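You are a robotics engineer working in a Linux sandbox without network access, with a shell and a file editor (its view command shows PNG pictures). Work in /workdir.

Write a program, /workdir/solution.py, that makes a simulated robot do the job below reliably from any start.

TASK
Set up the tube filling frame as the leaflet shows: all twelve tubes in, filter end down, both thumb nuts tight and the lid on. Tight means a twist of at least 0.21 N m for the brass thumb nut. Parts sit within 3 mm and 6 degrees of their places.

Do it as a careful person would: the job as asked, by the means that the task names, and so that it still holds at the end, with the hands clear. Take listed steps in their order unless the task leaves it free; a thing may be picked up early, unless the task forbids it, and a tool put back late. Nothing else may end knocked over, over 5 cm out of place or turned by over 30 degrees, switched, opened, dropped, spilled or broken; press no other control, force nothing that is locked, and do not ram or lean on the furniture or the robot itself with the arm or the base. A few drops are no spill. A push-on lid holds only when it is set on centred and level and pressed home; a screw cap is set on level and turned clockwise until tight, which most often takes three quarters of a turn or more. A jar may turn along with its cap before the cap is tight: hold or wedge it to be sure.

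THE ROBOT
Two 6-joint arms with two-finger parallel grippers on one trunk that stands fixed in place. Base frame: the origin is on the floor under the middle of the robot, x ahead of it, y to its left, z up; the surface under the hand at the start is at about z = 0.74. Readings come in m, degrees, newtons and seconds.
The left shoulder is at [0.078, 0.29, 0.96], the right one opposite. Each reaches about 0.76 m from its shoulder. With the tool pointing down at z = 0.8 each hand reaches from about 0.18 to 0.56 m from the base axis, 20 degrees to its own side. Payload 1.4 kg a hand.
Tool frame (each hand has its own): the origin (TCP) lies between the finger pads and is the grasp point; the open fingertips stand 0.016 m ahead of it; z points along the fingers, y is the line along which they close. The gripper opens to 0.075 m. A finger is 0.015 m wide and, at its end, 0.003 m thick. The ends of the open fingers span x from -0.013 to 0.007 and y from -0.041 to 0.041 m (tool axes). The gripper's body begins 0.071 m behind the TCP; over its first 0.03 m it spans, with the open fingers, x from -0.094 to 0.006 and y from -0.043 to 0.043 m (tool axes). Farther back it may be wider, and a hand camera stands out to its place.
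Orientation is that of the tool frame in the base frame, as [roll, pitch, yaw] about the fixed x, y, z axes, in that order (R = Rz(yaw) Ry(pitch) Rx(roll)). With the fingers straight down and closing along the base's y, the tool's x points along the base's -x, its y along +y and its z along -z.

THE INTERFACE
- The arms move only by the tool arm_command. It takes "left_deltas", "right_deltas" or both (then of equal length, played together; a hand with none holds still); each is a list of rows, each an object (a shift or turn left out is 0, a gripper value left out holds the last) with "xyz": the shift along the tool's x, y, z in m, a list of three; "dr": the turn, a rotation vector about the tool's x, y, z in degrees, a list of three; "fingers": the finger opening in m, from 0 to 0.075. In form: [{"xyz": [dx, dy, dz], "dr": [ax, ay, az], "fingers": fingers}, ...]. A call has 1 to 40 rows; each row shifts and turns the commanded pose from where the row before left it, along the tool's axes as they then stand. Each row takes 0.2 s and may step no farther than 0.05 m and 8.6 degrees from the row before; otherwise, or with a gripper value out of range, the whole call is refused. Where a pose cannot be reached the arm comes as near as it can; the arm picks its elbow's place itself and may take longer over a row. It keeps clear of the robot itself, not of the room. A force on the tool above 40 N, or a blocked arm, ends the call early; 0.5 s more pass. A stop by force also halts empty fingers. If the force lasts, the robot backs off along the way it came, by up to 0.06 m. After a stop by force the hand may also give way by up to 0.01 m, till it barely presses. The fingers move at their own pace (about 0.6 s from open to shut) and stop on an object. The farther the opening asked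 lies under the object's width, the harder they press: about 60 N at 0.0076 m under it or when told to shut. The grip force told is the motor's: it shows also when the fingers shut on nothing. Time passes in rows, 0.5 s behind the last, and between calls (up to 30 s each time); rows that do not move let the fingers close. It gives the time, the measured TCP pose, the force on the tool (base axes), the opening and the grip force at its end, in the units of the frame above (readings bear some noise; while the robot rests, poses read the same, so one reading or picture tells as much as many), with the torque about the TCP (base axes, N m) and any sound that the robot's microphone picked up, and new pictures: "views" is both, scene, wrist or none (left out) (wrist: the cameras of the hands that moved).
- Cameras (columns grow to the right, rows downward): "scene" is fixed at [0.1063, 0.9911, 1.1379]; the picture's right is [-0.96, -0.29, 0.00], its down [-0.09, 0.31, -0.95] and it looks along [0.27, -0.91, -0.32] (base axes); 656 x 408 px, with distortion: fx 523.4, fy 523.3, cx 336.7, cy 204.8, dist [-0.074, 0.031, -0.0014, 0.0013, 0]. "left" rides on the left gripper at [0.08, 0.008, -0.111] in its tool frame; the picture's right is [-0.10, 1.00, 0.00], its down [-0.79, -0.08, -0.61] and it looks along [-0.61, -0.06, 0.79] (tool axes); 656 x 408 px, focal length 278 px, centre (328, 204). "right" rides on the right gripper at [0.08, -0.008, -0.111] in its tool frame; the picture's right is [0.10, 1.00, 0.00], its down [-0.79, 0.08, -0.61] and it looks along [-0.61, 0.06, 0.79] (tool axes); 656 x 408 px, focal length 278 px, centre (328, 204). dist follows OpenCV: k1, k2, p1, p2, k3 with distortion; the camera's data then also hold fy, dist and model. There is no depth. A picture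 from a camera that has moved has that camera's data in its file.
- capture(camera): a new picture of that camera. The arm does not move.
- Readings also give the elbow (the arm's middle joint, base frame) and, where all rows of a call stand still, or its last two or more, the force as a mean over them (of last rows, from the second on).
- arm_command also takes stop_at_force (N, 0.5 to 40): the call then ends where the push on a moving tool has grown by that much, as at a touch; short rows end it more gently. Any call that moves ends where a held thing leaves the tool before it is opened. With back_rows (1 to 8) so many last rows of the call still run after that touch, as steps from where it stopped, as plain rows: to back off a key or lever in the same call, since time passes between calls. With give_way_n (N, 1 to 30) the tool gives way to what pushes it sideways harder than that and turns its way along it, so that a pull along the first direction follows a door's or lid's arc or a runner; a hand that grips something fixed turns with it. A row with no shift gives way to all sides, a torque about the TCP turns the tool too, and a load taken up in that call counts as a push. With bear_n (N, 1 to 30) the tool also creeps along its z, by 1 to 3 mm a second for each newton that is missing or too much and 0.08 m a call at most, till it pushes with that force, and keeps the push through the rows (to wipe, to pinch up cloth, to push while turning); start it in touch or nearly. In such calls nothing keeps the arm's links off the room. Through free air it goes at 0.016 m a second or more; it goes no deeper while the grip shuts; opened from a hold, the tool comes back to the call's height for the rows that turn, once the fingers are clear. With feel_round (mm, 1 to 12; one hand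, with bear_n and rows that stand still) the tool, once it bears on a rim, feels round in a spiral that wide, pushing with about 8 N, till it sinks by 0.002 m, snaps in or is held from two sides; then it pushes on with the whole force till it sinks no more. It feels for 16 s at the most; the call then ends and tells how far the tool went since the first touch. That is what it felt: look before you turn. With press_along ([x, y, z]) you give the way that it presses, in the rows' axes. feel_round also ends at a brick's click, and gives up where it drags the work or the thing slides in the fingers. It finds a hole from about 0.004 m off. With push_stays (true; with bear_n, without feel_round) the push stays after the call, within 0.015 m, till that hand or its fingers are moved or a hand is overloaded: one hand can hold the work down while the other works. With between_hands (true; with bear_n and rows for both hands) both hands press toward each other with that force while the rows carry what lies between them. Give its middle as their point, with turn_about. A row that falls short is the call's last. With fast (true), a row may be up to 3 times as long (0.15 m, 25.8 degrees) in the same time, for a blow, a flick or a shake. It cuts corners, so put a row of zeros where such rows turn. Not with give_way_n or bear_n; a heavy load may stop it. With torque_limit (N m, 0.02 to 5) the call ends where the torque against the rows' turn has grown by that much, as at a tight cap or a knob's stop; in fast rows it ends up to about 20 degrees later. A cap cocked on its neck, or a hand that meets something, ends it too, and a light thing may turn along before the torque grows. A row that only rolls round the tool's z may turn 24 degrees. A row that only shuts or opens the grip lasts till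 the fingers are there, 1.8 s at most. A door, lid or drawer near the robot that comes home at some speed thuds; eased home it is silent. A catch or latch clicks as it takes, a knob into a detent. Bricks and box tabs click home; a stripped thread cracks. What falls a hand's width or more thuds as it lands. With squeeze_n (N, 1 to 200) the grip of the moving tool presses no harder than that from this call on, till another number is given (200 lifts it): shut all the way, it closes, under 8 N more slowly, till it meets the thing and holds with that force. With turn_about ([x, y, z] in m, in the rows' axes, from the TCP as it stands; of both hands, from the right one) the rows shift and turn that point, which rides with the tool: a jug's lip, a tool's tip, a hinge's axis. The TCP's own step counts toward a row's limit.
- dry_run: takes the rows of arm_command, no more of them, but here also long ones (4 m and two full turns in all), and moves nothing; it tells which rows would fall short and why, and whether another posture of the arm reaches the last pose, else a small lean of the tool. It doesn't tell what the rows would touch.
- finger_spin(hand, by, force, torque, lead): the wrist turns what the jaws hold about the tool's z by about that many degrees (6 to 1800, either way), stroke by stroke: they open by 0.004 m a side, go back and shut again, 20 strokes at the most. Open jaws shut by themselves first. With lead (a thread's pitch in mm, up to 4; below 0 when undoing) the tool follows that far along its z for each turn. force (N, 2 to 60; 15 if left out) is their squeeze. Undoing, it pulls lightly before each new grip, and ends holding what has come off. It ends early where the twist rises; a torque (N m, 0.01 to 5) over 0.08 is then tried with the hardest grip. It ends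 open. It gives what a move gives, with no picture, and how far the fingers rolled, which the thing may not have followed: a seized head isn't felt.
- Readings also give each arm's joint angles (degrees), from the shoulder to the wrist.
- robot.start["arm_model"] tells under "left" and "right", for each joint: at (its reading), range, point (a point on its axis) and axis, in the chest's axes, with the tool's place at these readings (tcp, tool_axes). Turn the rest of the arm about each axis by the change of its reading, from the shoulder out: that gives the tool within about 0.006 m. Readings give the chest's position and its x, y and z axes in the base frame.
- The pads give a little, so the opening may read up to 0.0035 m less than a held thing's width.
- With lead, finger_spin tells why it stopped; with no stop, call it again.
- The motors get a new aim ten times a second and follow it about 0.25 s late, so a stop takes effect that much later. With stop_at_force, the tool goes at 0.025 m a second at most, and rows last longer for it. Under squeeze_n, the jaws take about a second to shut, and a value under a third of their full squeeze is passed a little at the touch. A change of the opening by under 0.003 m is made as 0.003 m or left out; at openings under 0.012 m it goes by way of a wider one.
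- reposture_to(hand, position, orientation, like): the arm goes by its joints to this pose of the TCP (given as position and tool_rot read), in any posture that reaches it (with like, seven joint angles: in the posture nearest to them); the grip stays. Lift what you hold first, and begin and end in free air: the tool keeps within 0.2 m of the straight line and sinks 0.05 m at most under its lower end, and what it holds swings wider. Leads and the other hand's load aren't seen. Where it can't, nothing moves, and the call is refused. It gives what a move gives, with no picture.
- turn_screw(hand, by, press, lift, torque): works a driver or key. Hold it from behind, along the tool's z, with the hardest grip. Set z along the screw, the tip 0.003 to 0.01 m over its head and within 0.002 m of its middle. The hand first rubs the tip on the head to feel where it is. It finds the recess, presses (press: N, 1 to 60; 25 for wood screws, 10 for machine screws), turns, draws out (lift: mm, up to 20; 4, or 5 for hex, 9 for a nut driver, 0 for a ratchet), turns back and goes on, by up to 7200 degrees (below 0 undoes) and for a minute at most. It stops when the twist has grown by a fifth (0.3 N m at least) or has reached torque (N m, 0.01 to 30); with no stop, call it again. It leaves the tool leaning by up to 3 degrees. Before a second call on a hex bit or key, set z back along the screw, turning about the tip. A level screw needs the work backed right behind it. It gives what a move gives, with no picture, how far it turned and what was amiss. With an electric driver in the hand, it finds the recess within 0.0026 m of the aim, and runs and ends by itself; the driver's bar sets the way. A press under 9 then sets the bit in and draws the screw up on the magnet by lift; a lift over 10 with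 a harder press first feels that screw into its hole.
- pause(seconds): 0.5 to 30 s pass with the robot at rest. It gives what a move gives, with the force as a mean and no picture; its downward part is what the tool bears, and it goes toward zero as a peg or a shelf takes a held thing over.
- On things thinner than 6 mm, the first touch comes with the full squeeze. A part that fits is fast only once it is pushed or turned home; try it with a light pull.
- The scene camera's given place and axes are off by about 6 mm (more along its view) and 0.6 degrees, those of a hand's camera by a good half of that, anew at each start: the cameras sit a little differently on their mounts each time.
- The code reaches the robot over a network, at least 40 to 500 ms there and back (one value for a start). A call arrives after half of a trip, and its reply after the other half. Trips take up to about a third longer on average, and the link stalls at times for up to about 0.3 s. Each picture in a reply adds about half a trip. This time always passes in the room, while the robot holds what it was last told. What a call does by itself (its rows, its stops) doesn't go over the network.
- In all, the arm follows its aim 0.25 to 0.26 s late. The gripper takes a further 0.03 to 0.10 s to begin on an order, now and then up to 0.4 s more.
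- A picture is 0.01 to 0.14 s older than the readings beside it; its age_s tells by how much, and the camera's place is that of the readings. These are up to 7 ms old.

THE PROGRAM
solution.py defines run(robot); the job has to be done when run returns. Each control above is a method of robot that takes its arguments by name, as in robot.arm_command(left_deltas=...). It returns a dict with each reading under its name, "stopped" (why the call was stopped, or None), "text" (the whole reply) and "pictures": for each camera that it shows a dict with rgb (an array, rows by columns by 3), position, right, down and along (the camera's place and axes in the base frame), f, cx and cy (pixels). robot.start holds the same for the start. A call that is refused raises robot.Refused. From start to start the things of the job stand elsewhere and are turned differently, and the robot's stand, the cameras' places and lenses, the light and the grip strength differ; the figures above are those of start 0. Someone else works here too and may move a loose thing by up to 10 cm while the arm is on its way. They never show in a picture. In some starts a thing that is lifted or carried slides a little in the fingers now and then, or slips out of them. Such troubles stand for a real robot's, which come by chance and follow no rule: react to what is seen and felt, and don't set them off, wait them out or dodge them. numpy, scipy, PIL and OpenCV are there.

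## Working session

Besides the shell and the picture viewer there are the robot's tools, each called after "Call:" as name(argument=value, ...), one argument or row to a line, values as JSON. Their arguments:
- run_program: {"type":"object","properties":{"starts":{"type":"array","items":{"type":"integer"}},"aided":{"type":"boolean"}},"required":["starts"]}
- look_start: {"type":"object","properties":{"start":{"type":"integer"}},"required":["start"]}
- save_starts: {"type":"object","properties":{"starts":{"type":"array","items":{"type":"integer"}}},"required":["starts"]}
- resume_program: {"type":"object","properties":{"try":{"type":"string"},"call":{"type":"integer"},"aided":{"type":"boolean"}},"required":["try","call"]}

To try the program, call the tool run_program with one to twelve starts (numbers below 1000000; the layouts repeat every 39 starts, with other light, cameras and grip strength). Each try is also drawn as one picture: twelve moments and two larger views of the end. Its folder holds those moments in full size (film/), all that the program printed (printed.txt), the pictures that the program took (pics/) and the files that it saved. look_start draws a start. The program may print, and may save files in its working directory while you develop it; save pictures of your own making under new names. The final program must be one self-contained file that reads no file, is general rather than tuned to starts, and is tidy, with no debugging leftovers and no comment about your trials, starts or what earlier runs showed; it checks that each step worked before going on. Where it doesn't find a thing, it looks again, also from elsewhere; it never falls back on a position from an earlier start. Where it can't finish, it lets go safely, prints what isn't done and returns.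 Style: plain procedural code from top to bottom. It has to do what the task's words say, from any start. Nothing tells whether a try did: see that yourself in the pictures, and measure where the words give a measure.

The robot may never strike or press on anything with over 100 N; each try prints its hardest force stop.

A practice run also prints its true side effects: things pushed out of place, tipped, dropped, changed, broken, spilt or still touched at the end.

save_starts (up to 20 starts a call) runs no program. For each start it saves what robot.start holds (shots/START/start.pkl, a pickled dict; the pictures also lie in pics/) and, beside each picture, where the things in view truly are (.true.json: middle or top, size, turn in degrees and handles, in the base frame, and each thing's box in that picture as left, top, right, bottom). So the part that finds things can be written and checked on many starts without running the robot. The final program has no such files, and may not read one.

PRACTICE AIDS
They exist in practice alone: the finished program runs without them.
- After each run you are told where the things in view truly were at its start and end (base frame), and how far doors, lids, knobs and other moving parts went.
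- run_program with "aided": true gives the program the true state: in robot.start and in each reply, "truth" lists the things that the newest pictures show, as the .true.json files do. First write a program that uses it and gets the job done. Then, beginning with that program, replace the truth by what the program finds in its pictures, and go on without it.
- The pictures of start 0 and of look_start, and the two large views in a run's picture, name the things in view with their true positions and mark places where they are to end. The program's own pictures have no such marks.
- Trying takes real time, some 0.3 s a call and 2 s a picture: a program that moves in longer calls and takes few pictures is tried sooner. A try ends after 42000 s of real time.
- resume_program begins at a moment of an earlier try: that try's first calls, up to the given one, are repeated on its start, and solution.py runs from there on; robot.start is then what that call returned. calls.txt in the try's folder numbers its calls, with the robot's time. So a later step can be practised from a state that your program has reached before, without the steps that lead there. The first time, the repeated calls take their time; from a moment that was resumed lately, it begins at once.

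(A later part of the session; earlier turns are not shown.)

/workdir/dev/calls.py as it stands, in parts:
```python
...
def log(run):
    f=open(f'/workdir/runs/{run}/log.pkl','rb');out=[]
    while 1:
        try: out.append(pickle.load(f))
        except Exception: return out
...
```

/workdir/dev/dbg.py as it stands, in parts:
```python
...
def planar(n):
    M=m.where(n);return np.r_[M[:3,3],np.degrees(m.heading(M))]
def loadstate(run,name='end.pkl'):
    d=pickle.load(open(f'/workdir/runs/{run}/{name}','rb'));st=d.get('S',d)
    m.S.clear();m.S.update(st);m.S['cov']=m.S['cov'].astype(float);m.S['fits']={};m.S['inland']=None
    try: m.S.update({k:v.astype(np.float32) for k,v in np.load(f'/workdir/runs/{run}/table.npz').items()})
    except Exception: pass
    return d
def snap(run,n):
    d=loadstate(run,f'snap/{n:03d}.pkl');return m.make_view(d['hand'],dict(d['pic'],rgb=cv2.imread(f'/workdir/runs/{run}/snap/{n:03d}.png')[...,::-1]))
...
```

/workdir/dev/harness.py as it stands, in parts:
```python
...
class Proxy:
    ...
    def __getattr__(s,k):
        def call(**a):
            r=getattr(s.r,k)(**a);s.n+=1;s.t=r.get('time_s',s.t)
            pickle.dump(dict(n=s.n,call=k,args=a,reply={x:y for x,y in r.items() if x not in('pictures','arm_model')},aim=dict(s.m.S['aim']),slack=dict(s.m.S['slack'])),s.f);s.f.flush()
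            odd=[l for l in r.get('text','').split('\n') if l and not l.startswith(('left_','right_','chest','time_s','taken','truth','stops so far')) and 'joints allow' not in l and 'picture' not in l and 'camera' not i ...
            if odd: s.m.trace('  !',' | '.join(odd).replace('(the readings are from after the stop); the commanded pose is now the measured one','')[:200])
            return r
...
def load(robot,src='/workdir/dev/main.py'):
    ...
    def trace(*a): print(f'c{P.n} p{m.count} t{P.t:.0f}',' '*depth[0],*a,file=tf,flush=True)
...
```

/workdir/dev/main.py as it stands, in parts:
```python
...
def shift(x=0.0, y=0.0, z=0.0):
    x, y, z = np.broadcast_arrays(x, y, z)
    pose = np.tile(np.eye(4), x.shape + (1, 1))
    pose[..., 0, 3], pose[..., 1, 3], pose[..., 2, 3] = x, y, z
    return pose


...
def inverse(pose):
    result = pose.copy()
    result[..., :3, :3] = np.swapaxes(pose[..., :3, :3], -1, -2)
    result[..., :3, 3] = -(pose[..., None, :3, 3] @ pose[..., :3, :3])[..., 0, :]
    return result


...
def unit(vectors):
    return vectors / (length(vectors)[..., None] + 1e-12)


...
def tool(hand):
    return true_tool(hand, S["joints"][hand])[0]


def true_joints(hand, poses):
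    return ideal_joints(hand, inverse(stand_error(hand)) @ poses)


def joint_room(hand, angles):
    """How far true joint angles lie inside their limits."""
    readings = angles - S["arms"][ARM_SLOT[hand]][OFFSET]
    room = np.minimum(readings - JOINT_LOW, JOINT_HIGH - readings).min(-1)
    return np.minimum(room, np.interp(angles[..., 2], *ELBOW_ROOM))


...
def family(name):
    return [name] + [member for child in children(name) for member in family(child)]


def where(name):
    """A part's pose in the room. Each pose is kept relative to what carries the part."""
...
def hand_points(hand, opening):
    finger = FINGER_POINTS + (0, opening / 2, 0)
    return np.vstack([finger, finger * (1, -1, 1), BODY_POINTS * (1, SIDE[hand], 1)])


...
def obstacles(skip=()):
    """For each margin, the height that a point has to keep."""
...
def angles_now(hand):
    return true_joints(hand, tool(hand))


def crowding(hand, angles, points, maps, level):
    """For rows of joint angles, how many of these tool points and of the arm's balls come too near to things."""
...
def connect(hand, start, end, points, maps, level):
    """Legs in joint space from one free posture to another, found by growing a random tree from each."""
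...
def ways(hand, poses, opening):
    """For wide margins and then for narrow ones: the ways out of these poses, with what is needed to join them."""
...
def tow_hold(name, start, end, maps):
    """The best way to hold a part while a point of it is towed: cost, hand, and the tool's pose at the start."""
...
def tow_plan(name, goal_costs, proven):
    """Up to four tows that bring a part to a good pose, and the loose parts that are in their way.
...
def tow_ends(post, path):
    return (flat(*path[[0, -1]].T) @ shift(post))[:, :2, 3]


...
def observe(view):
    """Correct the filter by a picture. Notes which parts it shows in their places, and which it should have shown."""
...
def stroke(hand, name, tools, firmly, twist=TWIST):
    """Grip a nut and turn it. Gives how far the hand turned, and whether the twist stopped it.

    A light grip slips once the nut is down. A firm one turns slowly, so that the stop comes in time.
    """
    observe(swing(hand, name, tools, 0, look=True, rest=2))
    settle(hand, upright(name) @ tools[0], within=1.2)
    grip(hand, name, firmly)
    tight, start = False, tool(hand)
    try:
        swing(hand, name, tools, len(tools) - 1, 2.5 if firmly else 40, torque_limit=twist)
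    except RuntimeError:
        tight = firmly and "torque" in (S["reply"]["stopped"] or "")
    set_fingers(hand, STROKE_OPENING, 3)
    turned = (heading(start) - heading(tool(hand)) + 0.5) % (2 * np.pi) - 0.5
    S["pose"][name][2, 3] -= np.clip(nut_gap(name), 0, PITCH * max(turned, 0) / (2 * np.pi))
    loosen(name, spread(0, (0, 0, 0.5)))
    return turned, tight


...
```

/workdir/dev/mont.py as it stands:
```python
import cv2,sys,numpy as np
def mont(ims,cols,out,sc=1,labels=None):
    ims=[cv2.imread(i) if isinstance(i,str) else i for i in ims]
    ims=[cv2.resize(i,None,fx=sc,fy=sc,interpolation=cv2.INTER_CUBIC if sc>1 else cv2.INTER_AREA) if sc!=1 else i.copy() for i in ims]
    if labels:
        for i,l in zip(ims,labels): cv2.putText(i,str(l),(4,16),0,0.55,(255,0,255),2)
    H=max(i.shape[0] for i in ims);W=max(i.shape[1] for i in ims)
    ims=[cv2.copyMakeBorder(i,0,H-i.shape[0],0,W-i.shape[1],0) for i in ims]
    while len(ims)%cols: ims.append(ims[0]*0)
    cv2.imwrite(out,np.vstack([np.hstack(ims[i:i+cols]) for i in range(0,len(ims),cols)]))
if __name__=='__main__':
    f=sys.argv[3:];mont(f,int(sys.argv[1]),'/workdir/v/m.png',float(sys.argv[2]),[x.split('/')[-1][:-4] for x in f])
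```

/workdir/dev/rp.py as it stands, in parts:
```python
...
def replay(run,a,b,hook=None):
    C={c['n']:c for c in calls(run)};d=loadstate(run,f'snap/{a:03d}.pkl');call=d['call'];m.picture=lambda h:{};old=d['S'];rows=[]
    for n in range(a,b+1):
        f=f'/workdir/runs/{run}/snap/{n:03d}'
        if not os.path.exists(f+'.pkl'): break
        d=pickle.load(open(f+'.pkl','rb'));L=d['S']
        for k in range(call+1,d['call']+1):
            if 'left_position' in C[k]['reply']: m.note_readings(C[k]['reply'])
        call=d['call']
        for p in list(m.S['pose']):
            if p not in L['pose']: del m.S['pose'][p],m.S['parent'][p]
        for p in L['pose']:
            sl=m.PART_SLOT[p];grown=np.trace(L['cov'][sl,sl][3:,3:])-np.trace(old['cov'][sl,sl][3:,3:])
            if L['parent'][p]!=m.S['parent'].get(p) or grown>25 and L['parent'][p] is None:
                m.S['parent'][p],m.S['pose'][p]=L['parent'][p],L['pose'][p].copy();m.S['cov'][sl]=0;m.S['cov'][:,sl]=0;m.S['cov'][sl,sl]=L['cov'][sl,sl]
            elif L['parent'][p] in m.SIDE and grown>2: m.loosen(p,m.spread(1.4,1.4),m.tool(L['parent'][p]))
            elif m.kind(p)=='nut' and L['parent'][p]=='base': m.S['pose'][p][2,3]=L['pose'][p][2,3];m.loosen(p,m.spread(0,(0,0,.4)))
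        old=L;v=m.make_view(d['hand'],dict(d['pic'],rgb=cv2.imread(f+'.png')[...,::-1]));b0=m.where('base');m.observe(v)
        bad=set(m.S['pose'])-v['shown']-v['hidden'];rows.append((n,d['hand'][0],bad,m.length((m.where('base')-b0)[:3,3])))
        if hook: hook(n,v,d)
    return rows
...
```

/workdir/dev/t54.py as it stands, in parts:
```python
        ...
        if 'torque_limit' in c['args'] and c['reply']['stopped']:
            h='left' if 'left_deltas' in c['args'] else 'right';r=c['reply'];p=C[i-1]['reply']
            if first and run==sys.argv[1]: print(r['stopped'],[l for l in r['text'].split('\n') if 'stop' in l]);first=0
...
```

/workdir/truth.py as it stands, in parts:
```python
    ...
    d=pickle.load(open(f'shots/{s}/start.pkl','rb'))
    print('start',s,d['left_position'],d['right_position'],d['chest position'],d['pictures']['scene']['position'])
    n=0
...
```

```bash
cd /workdir; grep -H -E "AUDIT|RAISE|LOST" runs/040_*/trace.txt | sed 's/runs.040_start//; s/.trace.txt//' | cut -c1-170; tail -32 runs/040_start196/trace.txt | cut -c1-150
```

```text
195:c748 p274 t1581  AUDIT tilt 0 0.3:0.17 0.5:0.32 1.2:0.34 2.3:0.32 3.2:0.35 4.1:0.37 4.8:0.37 5.9:0.41 7.5:0.43 9.4:0.48
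196:c494 p198 t918     RAISE out of reach
196:c498 p200 t925    RAISE the tray doesn't sit in the hand as it should
196:c510 p204 t953     RAISE the tray isn't where it was let go
196:c522 p212 t992   RAISE the tray is out of reach
197:c493 p201 t1058     RAISE the fingers met 0 mm instead of the nut
197:c686 p243 t1679  AUDIT tilt 0 0.0:0.14 0.3:0.25 0.6:0.41 1.0:0.43 1.9:0.46 3.1:0.38 4.8:0.32 6.0:0.30 7.6:0.35 9.5:0.35
200:c18 p17 t84     RAISE no free way for the left hand
200:c795 p267 t1865  AUDIT tilt 8 0.2:0.15 0.4:0.35 0.6:0.39 1.7:0.49 2.5:0.44 3.5:0.46 4.6:0.40 5.6:0.45 7.6:0.43 9.4:0.49
201:c788 p264 t1736  AUDIT tilt 0 0.4:0.20 0.8:0.31 1.2:0.37 1.9:0.40 3.1:0.41 3.8:0.46 4.7:0.49 5.7:0.48 7.8:0.42 9.9:0.46
203:c809 p268 t1923  AUDIT tilt 0 0.3:0.19 0.4:0.31 0.6:0.40 1.4:0.48 2.2:0.42 3.4:0.48 4.0:0.55 5.0:0.55 6.7:0.55 8.4:0.62
204:c785 p265 t1949  AUDIT tilt 0 0.1:0.09 0.2:0.21 0.3:0.30 1.0:0.42 1.7:0.42 2.7:0.46 3.3:0.46 4.6:0.51 6.3:0.54 8.2:0.61
204:c793 p266 t1972    RAISE stopped in row 7 (right hand): the held thing left the tool; the comma
206:c691 p245 t1704  AUDIT tilt 8 -0.0:0.15 0.2:0.26 0.6:0.35 1.3:0.44 2.3:0.44 3.1:0.48 3.9:0.48 4.6:0.48 6.8:0.49 8.9:0.47
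208:c683 p240 t1701  AUDIT tilt 0 0.1:0.12 0.4:0.26 0.8:0.33 1.6:0.38 2.9:0.41 3.5:0.37 4.5:0.42 5.4:0.42 7.3:0.41 10.2:0.28
210:c743 p245 t1649  AUDIT tilt 0 0.2:0.19 0.4:0.31 0.9:0.44 1.9:0.37 3.0:0.41 3.7:0.44 5.0:0.44 5.5:0.42 7.4:0.52 9.0:0.52
212:c826 p275 t1688  AUDIT tilt 0 0.1:0.21 0.4:0.35 0.6:0.40 1.5:0.49 2.5:0.48 3.1:0.49 4.2:0.53 4.7:0.54 6.5:0.56 8.7:0.58
213:c674 p239 t1686  AUDIT tilt 0 0.0:0.15 0.1:0.31 0.4:0.45 1.1:0.48 2.1:0.54 2.8:0.51 4.3:0.46 5.6:0.42 7.2:0.40 9.5:0.44
c510 p204 t953      see r 1 bad: tray 
c510 p204 t953     forget tray
c510 p204 t953     RAISE the tray isn't where it was let go
c510 p204 t953   PRINT Trying again: the tray isn't where it was let go
c510 p204 t953   recover
c512 p204 t956   search tray
c513 p205 t957     see r 2 bad:  
c514 p206 t961     see r 8 bad: rack t1 
c514 p206 t961    detect (,) tray <0,0,0> [ 467.1 -239.5] 170
c514 p206 t961     = 0
c515 p207 t964     see r 1 bad:  
c515 p207 t964    detect (,,) tray <0,0,0> [ 467.1 -239.5] 170
c515 p207 t964     = 0
c516 p208 t967     see r 9 bad: rack t1 t9 
c516 p208 t967    detect (,,,) tray <0,0,0> [ 467.1 -239.5] 220
c516 p208 t967     = 0
c517 p209 t970     see r 11 bad:  
c517 p209 t970    detect (,,,) tray <0,0,0> [ 467.1 -239.5] 280
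c517 p209 t970     = 0
c518 p210 t975     see r 4 bad:  
c518 p210 t975    detect (,,,) tray <0,0,0> [ 467.1 -239.5] 360
c518 p210 t975     = 0
c519 p211 t979     see l 11 bad:  
c519 p211 t979    detect (,,,) tray <0,0,0> [ 467.1 -239.5] 760
c519 p211 t979     = 0
c520 p212 t985     see r 4 bad:  
c520 p212 t985    detect (,,,) tray <0,0,0> [ 467.1 -239.5] 760
c520 p212 t985     = 0.56
c520 p212 t985   PRINT Trying again: the tray is out of reach
c520 p212 t985   recover
c522 p212 t992   PRINT Trying again: the tray is out of reach
c522 p212 t992   RAISE the tray is out of reach
```

```bash
cd /workdir/dev; cat t40.py; python3 t40.py 040_start196:17 040_start196:e
```

```text
"""top views at given snaps"""
import sys
from dbg import *
ims=[]
for a in sys.argv[1:]:
    run,n=a.split(':');d=loadstate(run,f'snap/{int(n):03d}.pkl' if n!='e' else 'end.pkl');marks=[]
    import harness
    for t in (d.get('truth') or []):
        k=harness.TRUE.get(t['name'])
        if k and k!='tube': marks.append((k,m.flat(t['centre'][0]*1000,t['centre'][1]*1000,np.radians(t['yaw'])),(0,255,255)))
    ims.append(topview(a,marks)[:,100:600])
mont(ims,3,'/workdir/v/m.png')
```

View /workdir/v/m.png

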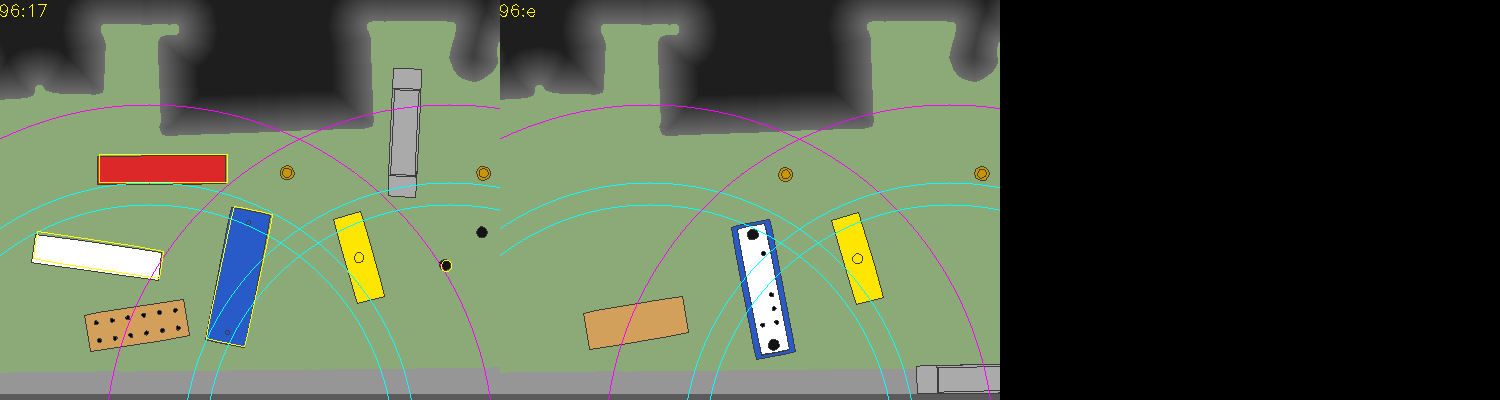

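```bash
cd /workdir; awk '/persist advance tray/{f=1} f' runs/040_start196/trace.txt | head -42 | cut -c1-200; cat dev/calls.py dev/t19.py
```

```text
c467 p186 t865  persist advance tray
c467 p186 t865   pick right tray (<39,-0,20>,<39,-0,20>)
c469 p187 t869     see r 1 bad:  
c471 p187 t874    grip right tray
c472 p187 t876     = None open 55.9 grip 52.1 F [-9.6, -1.7, 2.4] T [0.11, -0.12, 0.0]
c475 p189 t880     see r 0 bad: tray  held tray BAD [ 700.8 -204.3  109.2]
c476 p190 t883     see l 2 bad:   held tray ok [ 698.5 -204.3  107.7]
c476 p190 t883   put_in_frame right tray
c479 p191 t897     see r 3 bad:   held tray ok [383.3  73.8 183. ]
c479 p191 t897    watch_over right tray <0,0,125>
c480 p192 t902      see l 21 bad:   held tray ok [382.8  74.  182.2]
c481 p192 t904    thread right tray <0,0,125>
c484 p193 t906      see r 3 bad:   held tray ok [380.7  73.5 155.8]
c484 p193 t906     watch_over right tray <0,0,125>
c485 p194 t906       see l 20 bad:   held tray ok [380.7  73.7 155. ]
c488 p195 t910      see r 3 bad:   held tray ok [379.8  71.9 156. ]
c490 p196 t911      see r 3 bad:   held tray ok [380.5  73.2 156. ]
c490 p196 t911      err tray [0.9 0.2 4.1] side 1.0 top 4.6 F [-1.7 -0.6 -5.3]
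c491 p197 t914      see r 4 bad:   held tray ok [380.2  72.8 140.8]
c491 p197 t914     watch_over right tray <0,0,125>
c492 p198 t914       see l 20 bad:   held tray ok [380.3  72.9 140.9]
c492 p198 t914      err tray [  0.5  -0.  -10.9] side 0.6 top -10.7 F [-1.2 -0.3 -1.6]
c492 p198 t914     err tray [  0.5  -0.  -10.9] side 0.6 top -10.7 F [-1.2 -0.3 -1.6]
c493 p198 t916    let_go right tray base <380,72,126> #6
c494 p198 t918       ! right hand out of reach, approached as far as the arm can: row 1 (row 1: the arm can't take that pose from this posture; short by 0.0 m and 3.0 degrees)
c494 p198 t918     RAISE out of reach
c494 p198 t918   PRINT Trying again: out of reach
c494 p198 t918   recover
c496 p198 t921   put_in_frame right tray
c497 p199 t922     see r 2 bad: tray  held tray BAD [391.5  81.6 192.3]
c498 p200 t925     see l 12 bad: lid t10 t12 t2 t3 t5 t7 t8 tray  held tray BAD [391.4  81.5 192.4]
c498 p200 t925    RAISE the tray doesn't sit in the hand as it should
c498 p200 t925   PRINT Trying again: the tray doesn't sit in the hand as 
c498 p200 t925   recover
c500 p200 t928   put_in_frame right tray
c500 p200 t928   put_on_table right tray {}
c501 p201 t933     see r 7 bad: tray  held tray BAD [ 481.5 -227.4  101.3]
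c505 p201 t940    let_go right tray None <467,-240,0> #6
c507 p202 t944     detect ({}) tray <0,0,0> [ 467.1 -239.5] 130
c507 p202 t944      = 0
c507 p202 t944      see r 7 bad: tray 
c509 p203 t949     detect ({}) tray <0,0,0> [ 467.1 -239.5] 130
"""python3 calls.py RUN FROM TO: per call true tool pose estimate is not stored; prints readings"""
import sys,pickle,numpy as np
np.set_printoptions(precision=1,suppress=True,linewidth=200)
def log(run):
    f=open(f'/workdir/runs/{run}/log.pkl','rb');out=[]
    while 1:
        try: out.append(pickle.load(f))
        except Exception: return out
if __name__=='__main__':
  for e in log(sys.argv[1]):
    if int(sys.argv[2])<=e['n']<=int(sys.argv[3]):
        a,r=e['args'],e['reply'];hs=[h for h in('left','right') if h+'_deltas' in a] or [a.get('camera') or a.get('hand')];h=hs[0];rows=a.get(h+'_deltas',[])
        if h+'_position' not in r: continue
        print(e['n'],h[0],len(rows),{k:v for k,v in a.items() if 'deltas' not in k and v!='none'} or '',np.array(r[h+'_position'])*1000-(0,0,740),np.array(r[h+'_tool_rot']).round(),'F',r[h+'_contact_force'],'T',r[h+'_torque'],'o%.1f'%(r[h+'_opening']*1000),r[h+'_finger_force'],(r['stopped'] or '')[:40])
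import sys
from dbg import *
run=sys.argv[1];ims=[];sc=float(sys.argv[2])
for a in sys.argv[3:]:
    n,*box=map(int,a.split(','));v=snap(run,n);m.picture=lambda h:{};m.observe(v);im=overlay(v,sc,label=str(n))
    if box: im=im[int(box[1]*sc):int(box[3]*sc),int(box[0]*sc):int(box[2]*sc)]
    ims.append(im)
mont(ims,2 if len(ims)>1 else 1,'/workdir/v/m.png')
```

```bash
cd /workdir/dev; python3 - <<'EOF'
from calls import *
import main as m
L=log('040_start196')
for e in L:
    if 491<=e['n']<=495: print(e['n'],e['reply']['right_joint angles'],np.degrees(e['aim']['right']),e['reply']['right_opening'])
import glob,re,collections
c=collections.Counter()
for f in glob.glob('/workdir/runs/0[34]*/trace.txt'):
    for l in open(f):
        if ' ! ' in l: c[re.sub(r'[-\d.]+','#',l.split(' ! ')[1].strip())[:150]]+=1
for k,v in c.most_common(): print(v,k)
print(pickle.load(open(glob.glob('/workdir/shots/*/start.pkl')[0],'rb'))['arm_model']['right'])
EOF
cd ..; awk '$1>="c484" && $1<="c500" && length($1)==4' runs/040_start197/trace.txt | cut -c1-150; head -8 runs/040_start200/trace.txt | cut -c1-150;  awk '$1>="c787" && $1<="c803" && length($1)==4' runs/040_start204/trace.txt | cut -c1-150
```

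```text
491 [56.1, 28.1, 0.0, 90.2, 36.7, 114.1, 39.1] [55.8 27.4 86.9 37.7 25.5 39.4] 0.0559
c485 p200 t1036      see r 7 bad:  
c485 p200 t1036  persist advance nut 2
c485 p200 t1036   pick left nut 2 (<-4,0,32>,<-4,0,32>)
c487 p201 t1045     see l 7 bad: t2 t4 
c491 p201 t1052    grip left nut 2
c493 p201 t1058     RAISE the fingers met 0 mm instead of the nut
c493 p201 t1058   PRINT Trying again: the fingers met 0 mm instead of the 
c493 p201 t1058   recover
c495 p201 t1062   pick left nut 2 (<-4,0,32>,<-4,0,32>)
c496 p202 t1064    detect ({}) nut 2 <0,0,0> [543.1 144.5] 130
c496 p202 t1064     = 0.88
c496 p202 t1064     see l 8 bad: t2 
c496 p202 t1064   pick left nut 2 (<5,-0,33>,<5,-0,33>)
c497 p203 t1067     see l 1 bad:  
c499 p203 t1073    grip left nut 2
c500 p203 t1076     = None open 27.3 grip 16.7 F [-7.6, 3.0, 0.1] T [0.0, -0.02, -0.03]
c17 p16 t67  persist station_base
c17 p16 t67   tow_or_clear base ((112,[-0.3  1. ],#13),(-112,[-0.9 -0.5],#11)) ()
c17 p16 t67    tow base 112 [-0.3  1. ] #13
c18 p17 t84      see l 5 bad:  
c18 p17 t84     RAISE no free way for the left hand
c18 p17 t84   PRINT Trying again: no free way for the left hand
c18 p17 t84   recover
c20 p17 t86   tow_or_clear base ((112,[-0.5  0.9],#11),(-112,[-0.9 -0.5],#7)) ()
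c787 p265 t1953  persist advance lid
c787 p265 t1953   pick right lid (<-3,3,30>,<-3,3,30>)
c788 p266 t1959     see r 1 bad:  
c790 p266 t1964    grip right lid
c791 p266 t1968     = None open 19.1 grip 17.4 F [0.9, 0.2, 0.9] T [0.06, -0.01, -0.02]
c793 p266 t1972      ! stopped in row 7 (right hand): the held thing left the tool; the commanded pose is now the measured one
c793 p266 t1972    RAISE stopped in row 7 (right hand): the held thing left the tool; the comma
c793 p266 t1972   PRINT Trying again: stopped in row 7 (right hand): the h
c793 p266 t1972   recover
c793 p266 t1972    forget lid
c795 p266 t1975   search lid
c796 p267 t1978     see r 0 bad:  
c797 p268 t1981     see r 0 bad:  
c797 p268 t1981    detect (,) lid <0,0,0> [ 398.2 -528.6] 170
c797 p268 t1981     = 1.0
c797 p268 t1981   pick right lid (<3,-2,30>,<3,-2,30>)
c798 p269 t1984     see r 1 bad:  
c802 p269 t1991    grip right lid
c803 p269 t1995     = None open 19.1 grip 16.1 F [-0.4, 0.2, 3.2] T [0.02, 0.01, 0.04]Traceback (most recent call last):
  File "<stdin>", line 5, in <module>
KeyError: 'right_joint angles'
```

```bash
cd /workdir/dev; python3 - <<'EOF'
from calls import *
import main as m
L=log('040_start196')
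for e in L:
    if 491<=e['n']<=496 and 'right_opening' in e['reply']: print(e['n'],e['reply']['right_joint angles'],np.degrees(e['aim']['right']),e['reply']['right_opening'],e['reply']['right_position'],e['reply']['right_elbow'],e['reply']['left_elbow'],e['reply']['left_position'])
import glob,re,collections
c=collections.Counter()
for f in glob.glob('/workdir/runs/0[34]*/trace.txt'):
    for l in open(f):
        if ' ! ' in l: c[re.sub(r'[-\d.]+','#',l.split(' ! ')[1].strip())[:170]]+=1
for k,v in c.most_common(): print(v,k)
am=pickle.load(open(glob.glob('/workdir/shots/*/start.pkl')[0],'rb'))['arm_model']['right']
print([ (j['range']) for j in am['joints']] if 'joints' in am else am)
EOF
```

```text
491 [56.1, 28.1, 0.0, 90.2, 36.7, 114.1, 39.1] [55.8 27.4 86.9 37.7 25.5 39.4] 0.0559 [0.3507, 0.0564, 0.9002] [0.141, -0.18, 1.193] [0.1742, 0.3149, 1.206] [0.4455, 0.261, 0.963]
493 [56.0, 29.0, 0.0, 92.5, 33.4, 114.1, 39.1] [55.9 28.3 89.6 34.3 25.5 39.4] 0.0559 [0.3513, 0.0562, 0.8847] [0.1429, -0.177, 1.1909] [0.1742, 0.3149, 1.206] [0.4455, 0.261, 0.9629]
494 [56.1, 29.0, 0.0, 92.5, 33.6, 114.0, 39.0] [55.9 29.4 91.9 31.  25.5 39.4] 0.0749 [0.3505, 0.0559, 0.8848] [0.1429, -0.177, 1.1909] [0.1742, 0.3149, 1.206] [0.4455, 0.261, 0.9629]
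495 [55.3, 27.2, 0.0, 79.0, 44.6, 114.2, 38.5] [56.1 29.  92.5 33.5 24.  39. ] 0.0749 [0.3678, 0.0687, 0.9602] [0.14, -0.1839, 1.1951] [0.1742, 0.3149, 1.206] [0.4455, 0.261, 0.9629]
496 [55.3, 27.2, 0.0, 79.0, 44.6, 114.2, 38.5] [55.9 24.8 82.7 43.6 24.8 38.4] 0.0749 [0.3679, 0.0687, 0.9604] [0.14, -0.1839, 1.1951] [0.1742, 0.3149, 1.206] [0.4455, 0.2609, 0.9629]
56 stopped in row # (left hand): the torque grew by the amount asked; the commanded pose is now the measured one
27 stopped in row # (right hand): the torque grew by the amount asked; the commanded pose is now the measured one
7 stopped in row # (right hand): the held thing left the tool; the commanded pose is now the measured one
2 stopped in row # (left hand): the held thing left the tool; the commanded pose is now the measured one
2 stopped in row # (left hand): the force on the tool passed its limit at # N
1 right hand out of reach, approached as far as the arm can: row # (row #: the arm can't take that pose from this posture; short by # m and # degrees)
{'at': [43.79, 16.39, 0.0, 89.77, 73.43, 89.54, 43.26], 'range': [[-148.0, 173.0], [-88.0, 118.0], [0.0, 0.0], [2.0, 175.0], [-88.0, 88.0], [2.0, 178.0], [-118.0, 118.0]], 'point': [[0.06, -0.3, -0.0409], [0.0744, -0.2861, 0.0], [0.0744, -0.2861, 0.0], [0.1282, -0.2346, 0.2533], [0.3101, -0.0602, 0.2427], [0.3391, -0.0325, 0.169], [0.3105, -0.0595, 0.1334]], 'axis': [[0.0, 0.0, 1.0], [-0.692, 0.7219, 0.0], [0.0, 0.0, 0.0], [-0.692, 0.7219, 0.0], [-0.692, 0.7219, 0.0], [-0.7219, -0.692, -0.0073], [-0.0003, 0.0108, -0.9999]], 'slides': [False, False, False, False, False, False, False], 'tcp': [0.2665, -0.0585, 0.0025], 'tool_axes': [[-1.0, -0.0092, 0.0002], [-0.0092, 0.9999, 0.0108], [-0.0003, 0.0108, -0.9999]]}
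```

```bash
cd /workdir/dev; cat > /tmp/t.py <<'EOF'
from dbg import *
d=loadstate('040_start200','ck/17.pkl')
moves,b=m.tow_plan("base", m.station_costs, lambda pose, maps: 0)
post,way,path=moves[0];start,end=m.tow_ends(post,path)
c,hand,hold=m.tow_hold('base',start,end,m.obstacles(m.family('base')));hold=m.inverse(m.where('base'))@hold
print(c,hand,planar('base'))
v=snap('040_start200',17);m.observe(v);print(planar('base'))
g=m.shift(0,0,12)@m.where('base')@hold
print(np.degrees(m.true_joints(hand,g)),np.degrees(m.joint_room(hand,m.true_joints(hand,g))),m.tool(hand)[:3,3],g[:3,3],np.degrees(m.angles_now(hand)),np.degrees(m.joint_room(hand,m.angles_now(hand))))
for legs,(p,maps,l) in m.ways(hand,[g],32): print('goal',l,len(legs[0]))
for legs,(p,maps,l) in m.ways(hand,[m.tool(hand)],32): print('now',l,len(legs[0]))
for legs,sp in m.ways(hand,[m.tool(hand),g],32): print('both',sp[2],len(m.connect(hand,legs[0][-1],legs[1][-1],*sp)))
EOF
PYTHONPATH=. python3 /tmp/t.py; python3 - <<'EOF'
import sys;sys.path.insert(0,'/workdir/dev')
from calls import *
import glob,os
for r in sorted(glob.glob('/workdir/runs/040_*')):
    L=[e for e in log(os.path.basename(r)) if 'torque_limit' in e['args']];o=[]
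    for e in L:
        h='left' if 'left_deltas' in e['args'] else 'right';R=e['reply']
        o.append((f"{R[h+'_torque'][2]:.2f}"+('!' if R['stopped'] else '')+('F' if R[h+'_finger_force']>35 else '')).replace('0.','.'))
    print(r[-3:],' '.join(o))
EOF
```

```text
195 .07 .08 .09 .06 .10 .09 .12 .08 .06 .07 .11 .21 .22 .05!F -.04!F .10 .09 .05 .08 .09 .04 .06 .09 .06 .07 .09 .10 .19 .29 .01!F -.04!F
196 
197 .05 .06 .10 .07 .06 .05 .09 .09 .07 .06 .09 .20 -.04!F .04!F .06 .09 .06 .02 .08 .07 .06 .08 .08 .05 .12 .21 .04!F .06!F
200 .07 .09 .07 .03 .09 .05 .07 .06 .09 .14 .06 .24 -.07!F -.01!F .08 .06 .08 .11 .11 .04 .08 .11 .09 .10 .07 .08 .06 .08 .09 .10 .08 .10 .31 .36 -.03!F .04!F
201 .07 .08 .06 .06 .07 .06 .06 .05 .06 .09 .02 .16 -.03!F -.01!F .06 .05 .06 .09 .07 .06 .05 .07 .05 .10 .05 .17 .03!F -.03!F
203 .04 .04 .09 .10 .12 .11 .07 .08 .06 .06 .08 .13F .42F .60F .53F .45F .15!F .07!F .05 .04 .07 .06 .09 .03 .09 .09 .10 .07 .07 .08 .07 .08 .11 .14 .24 -.12!F -.28!F
204 .05 .05 .09 .07 .10 .05 .08 .07 .07 .07 .05 .20 .01!F -.01!F .10 .09 .05 .07 .09 .07 .08 .06 .05 .08 .05 .23 .25 -.09!F -.01!F
206 .08 .07 .09 .04 .06 .08 .05 .05 .07 .06 .10 .20 -.03!F .02!F .07 .06 .09 .08 .05 .07 .03 .11 .07 .08 .10 .08 .20 .22 .02!F -.03!F
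208 .08 .07 .10 .07 .06 .08 .08 .06 .05 .10 .06 .18 .07!F .06!F .04 .03 .07 .08 .01 .07 .11 .08 .07 .09 .11 .05 .08 .11 .14 .51F .27F .45F .34F .28F .04!F -.03!F
210 .10 .06 .05 .09 .03 .06 .07 .05 .08 .05 .09 .24 .05!F .06!F .07 .09 .06 .05 .10 .05 .13 .05 .11 .09 .06 .05 .06 .05 .23 .24 .00!F -.02!F
212 .07 .05 .02 .03 .06 .06 .04 .07 .05 .06 .05 .22 -.01!F .07!F .06 .07 .07 .05 .08 .06 .08 .07 .05 .07 .05 .18 .23 -.01!F .01!F
213 .05 .06 .03 .06 .06 .11 .07 .09 .08 .04 .02 .22 .03!F .09!F .08 .08 .05 .05 .09 .07 .04 .10 .09 .08 .03 .17 .18 .05!F -.03!FTraceback (most recent call last):
  File "/tmp/t.py", line 1, in <module>
    from dbg import *
  File "/workdir/dev/dbg.py", line 1, in <module>
    import cv2,numpy as np,pickle,time
ModuleNotFoundError: No module named 'cv2'
```

```bash
cd /workdir/dev; echo $PYTHONPATH; PYTHONPATH=.:$PYTHONPATH python3 /tmp/t.py
```

```text
0.7776440090048173 left [527.41  70.56   0.65  13.03]
[527.7   69.68   0.65  12.92]
[-13.65  64.94  49.11  32.36  31.04  36.44] 13.744125069096953 [619.4   99.82 193.06] [636.86  94.72  86.63] [-13.56  56.78  40.33  49.39  30.85  36.25] 6.889634752938597
now 2 1
now 1 1
```

```bash
cd /workdir/dev; cat >> /tmp/t.py <<'EOF'
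maps=m.obstacles();points=m.hand_points(hand,32);print(m.S['opening'])
rises, inward = np.arange(0, 240, 8), m.unit(m.SHOULDER[hand][:2, 3] - g[:2, 3])
for slope,knee in ((0, 0), (0.25, 40), (0.25, 16), (0.7, 40), (0.7, 16), (1.5, 40), (0.7, 0)):
    a=m.true_joints(hand, m.shift(*np.outer(inward, slope * np.maximum(rises - knee, 0)), rises) @ g)[:19]
    print(slope,knee,np.degrees(m.joint_room(hand,a)).round().astype(int),'\n  ',*[m.crowding(hand,a,points,maps,l) for l in (0,1)])
EOF
PYTHONPATH=.:$PYTHONPATH python3 /tmp/t.py | tail -15; python3 t40.py 040_start200:17
```

```text
{'left': 32.0, 'right': 0.0}
0 0 [ 14  13  12  11  10   9   8   6   4   2   0  -2  -4  -7  -9 -11 -13 -16 -18] 
   [0 0 0 0 0 0 0 0 0 0 0 0 0 0 0 0 0 0 0] [48 44 42 40 35 32 28 23 19 13  8  3  0  0  0  0  0  0  0]
0.25 40 [14 13 12 11 10  9  9  9  9  8  8  7  7  6  5  4  3  2  0] 
   [0 0 0 0 0 0 0 0 0 0 1 0 0 0 0 0 0 0 0] [48 44 42 40 35 32 21 25 31 26 16  4  0  0  0  0  0  0  0]
0.25 16 [14 13 12 12 13 13 13 12 12 12 12 11 11 10  9  8  7  6  5] 
   [0 0 0 0 0 0 0 1 5 7 1 0 0 0 0 0 0 0 0] [48 44 42 29 32 43 46 41 33 25 15  4  0  0  0  0  0  0  0]
0.7 40 [14 13 12 11 10  9 11 13 15 17 18 20 21 23 24 25 26 26 27] 
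   [ 0  0  0  0  0  0  0  4 11  5  0  0  0  0  0  0  0  0  0] [48 44 42 40 35 32 40 41 30 21 11  0  0  0  0  0  0  0  0]
0.7 16 [14 13 12 14 16 19 21 23 24 26 27 29 30 31 32 33 33 34 34] 
   [ 0  0  0  0  8 20 15  6  0  0  0  0  0  0  0  0  0  0  0] [48 44 42 49 56 48 38 28 16  6  0  0  0  0  0  0  0  0  0]
1.5 40 [14 13 12 11 10  9 15 20 26 30 34 38 42 45 47 50 49 48 47] 
   [ 0  0  0  0  0  0  7 10  0  0  0  0  0  0  0  0  0  0  0] [48 44 42 40 35 32 47 33  9  0  0  0  0  0  0  0  0  0  0]
0.7 0 [14 16 19 21 23 25 27 29 30 31 33 34 35 36 36 37 38 38 39] 
   [ 0  0 10 24 22 10  0  0  0  0  0  0  0  0  0  0  0  0  0] [48 53 62 57 45 36 24  9  0  0  0  0  0  0  0  0  0  0  0]
```

```bash
cd /workdir/dev; grep -h "reposture_to" *.py ../runs/028*/*.py 2>/dev/null | head -3 | cut -c1-260; cat mock.py; python3 - <<'EOF'
from calls import *
import glob,os
for r in glob.glob('/workdir/runs/028*'):
    for e in log(os.path.basename(r)):
        if e['call']=='reposture_to': print(e['n'],e['args'],e['reply']['text'][:60].replace('\n','|'),e['reply']['left_position'],e['reply']['time_s']);break
EOF
```

```text
                r=P.reposture_to(hand=hand,position=R[hand+'_position'],orientation=R[hand+'_tool_rot'],like=R[hand+'_joint angles']);q=S['joints'][hand];m.note_readings(r)
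                r=P.reposture_to(hand=hand,position=R[hand+'_position'],orientation=R[hand+'_tool_rot'],like=R[hand+'_joint angles']);q=S['joints'][hand];m.note_readings(r)
import pickle,numpy as np
from scipy.spatial.transform import Rotation as Ro
class Mock:
    Refused=ValueError
    def __init__(s,m,n=0):
        s.m=m;s.start=pickle.load(open(f'/workdir/shots/{n}/start.pkl','rb'));s.r=dict(s.start);s.calls=0;s.t=0;s.hook=None
    def reply(s,hands=()):
        return dict(s.r,stopped=None,text='',time_s=s.t,pictures={h:s.start['pictures'][h] for h in hands})
    def capture(s,camera): return s.reply([camera])
    def arm_command(s,views='none',**k):
        s.calls+=1;hands=[]
        for h in('left','right'):
            if h+'_deltas' not in k: continue
            rows=k[h+'_deltas'];assert 1<=len(rows)<=40;hands.append(h)
            R=Ro.from_euler('xyz',s.r[h+'_tool_rot'],degrees=True);p=np.array(s.r[h+'_position'])
            for w in rows:
                d,a=np.array(w.get('xyz',[0,0,0])),np.array(w.get('dr',[0,0,0]))
                assert np.linalg.norm(d)<=.05 and np.linalg.norm(a)<=8.6,(d,a)
                p=p+R.apply(d);R=R*Ro.from_rotvec(a,degrees=True)
                if 'fingers' in w: assert 0<=w['fingers']<=.075;s.r[h+'_opening']=w['fingers']
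            s.r[h+'_position']=list(p);s.r[h+'_tool_rot']=list(R.as_euler('xyz',degrees=True));s.t+=.2*len(rows)+.7
        if s.hook: s.hook(k)
        return s.reply(hands if views=='wrist' else ())
97 {'hand': 'left', 'position': [0.4235, -0.0366, 0.8859], 'orientation': [-176.8, 29.8, 145.9], 'like': [42.5, 34.2, 0.0, 83.8, 31.9, 91.0, 7.2]} time_s: 250.0|left_position: [0.4235, -0.037, 0.8862]|left_t [0.4235, -0.037, 0.8862] 250.0
143 {'hand': 'left', 'position': [0.366, -0.0013, 0.9171], 'orientation': [-178.6, -3.6, 31.1], 'like': [51.8, 35.5, 0.0, 73.0, 72.5, 93.7, -97.0]} time_s: 360.9|left_position: [0.3633, -0.0025, 0.9111]|left_ [0.3633, -0.0025, 0.9111] 360.9
```

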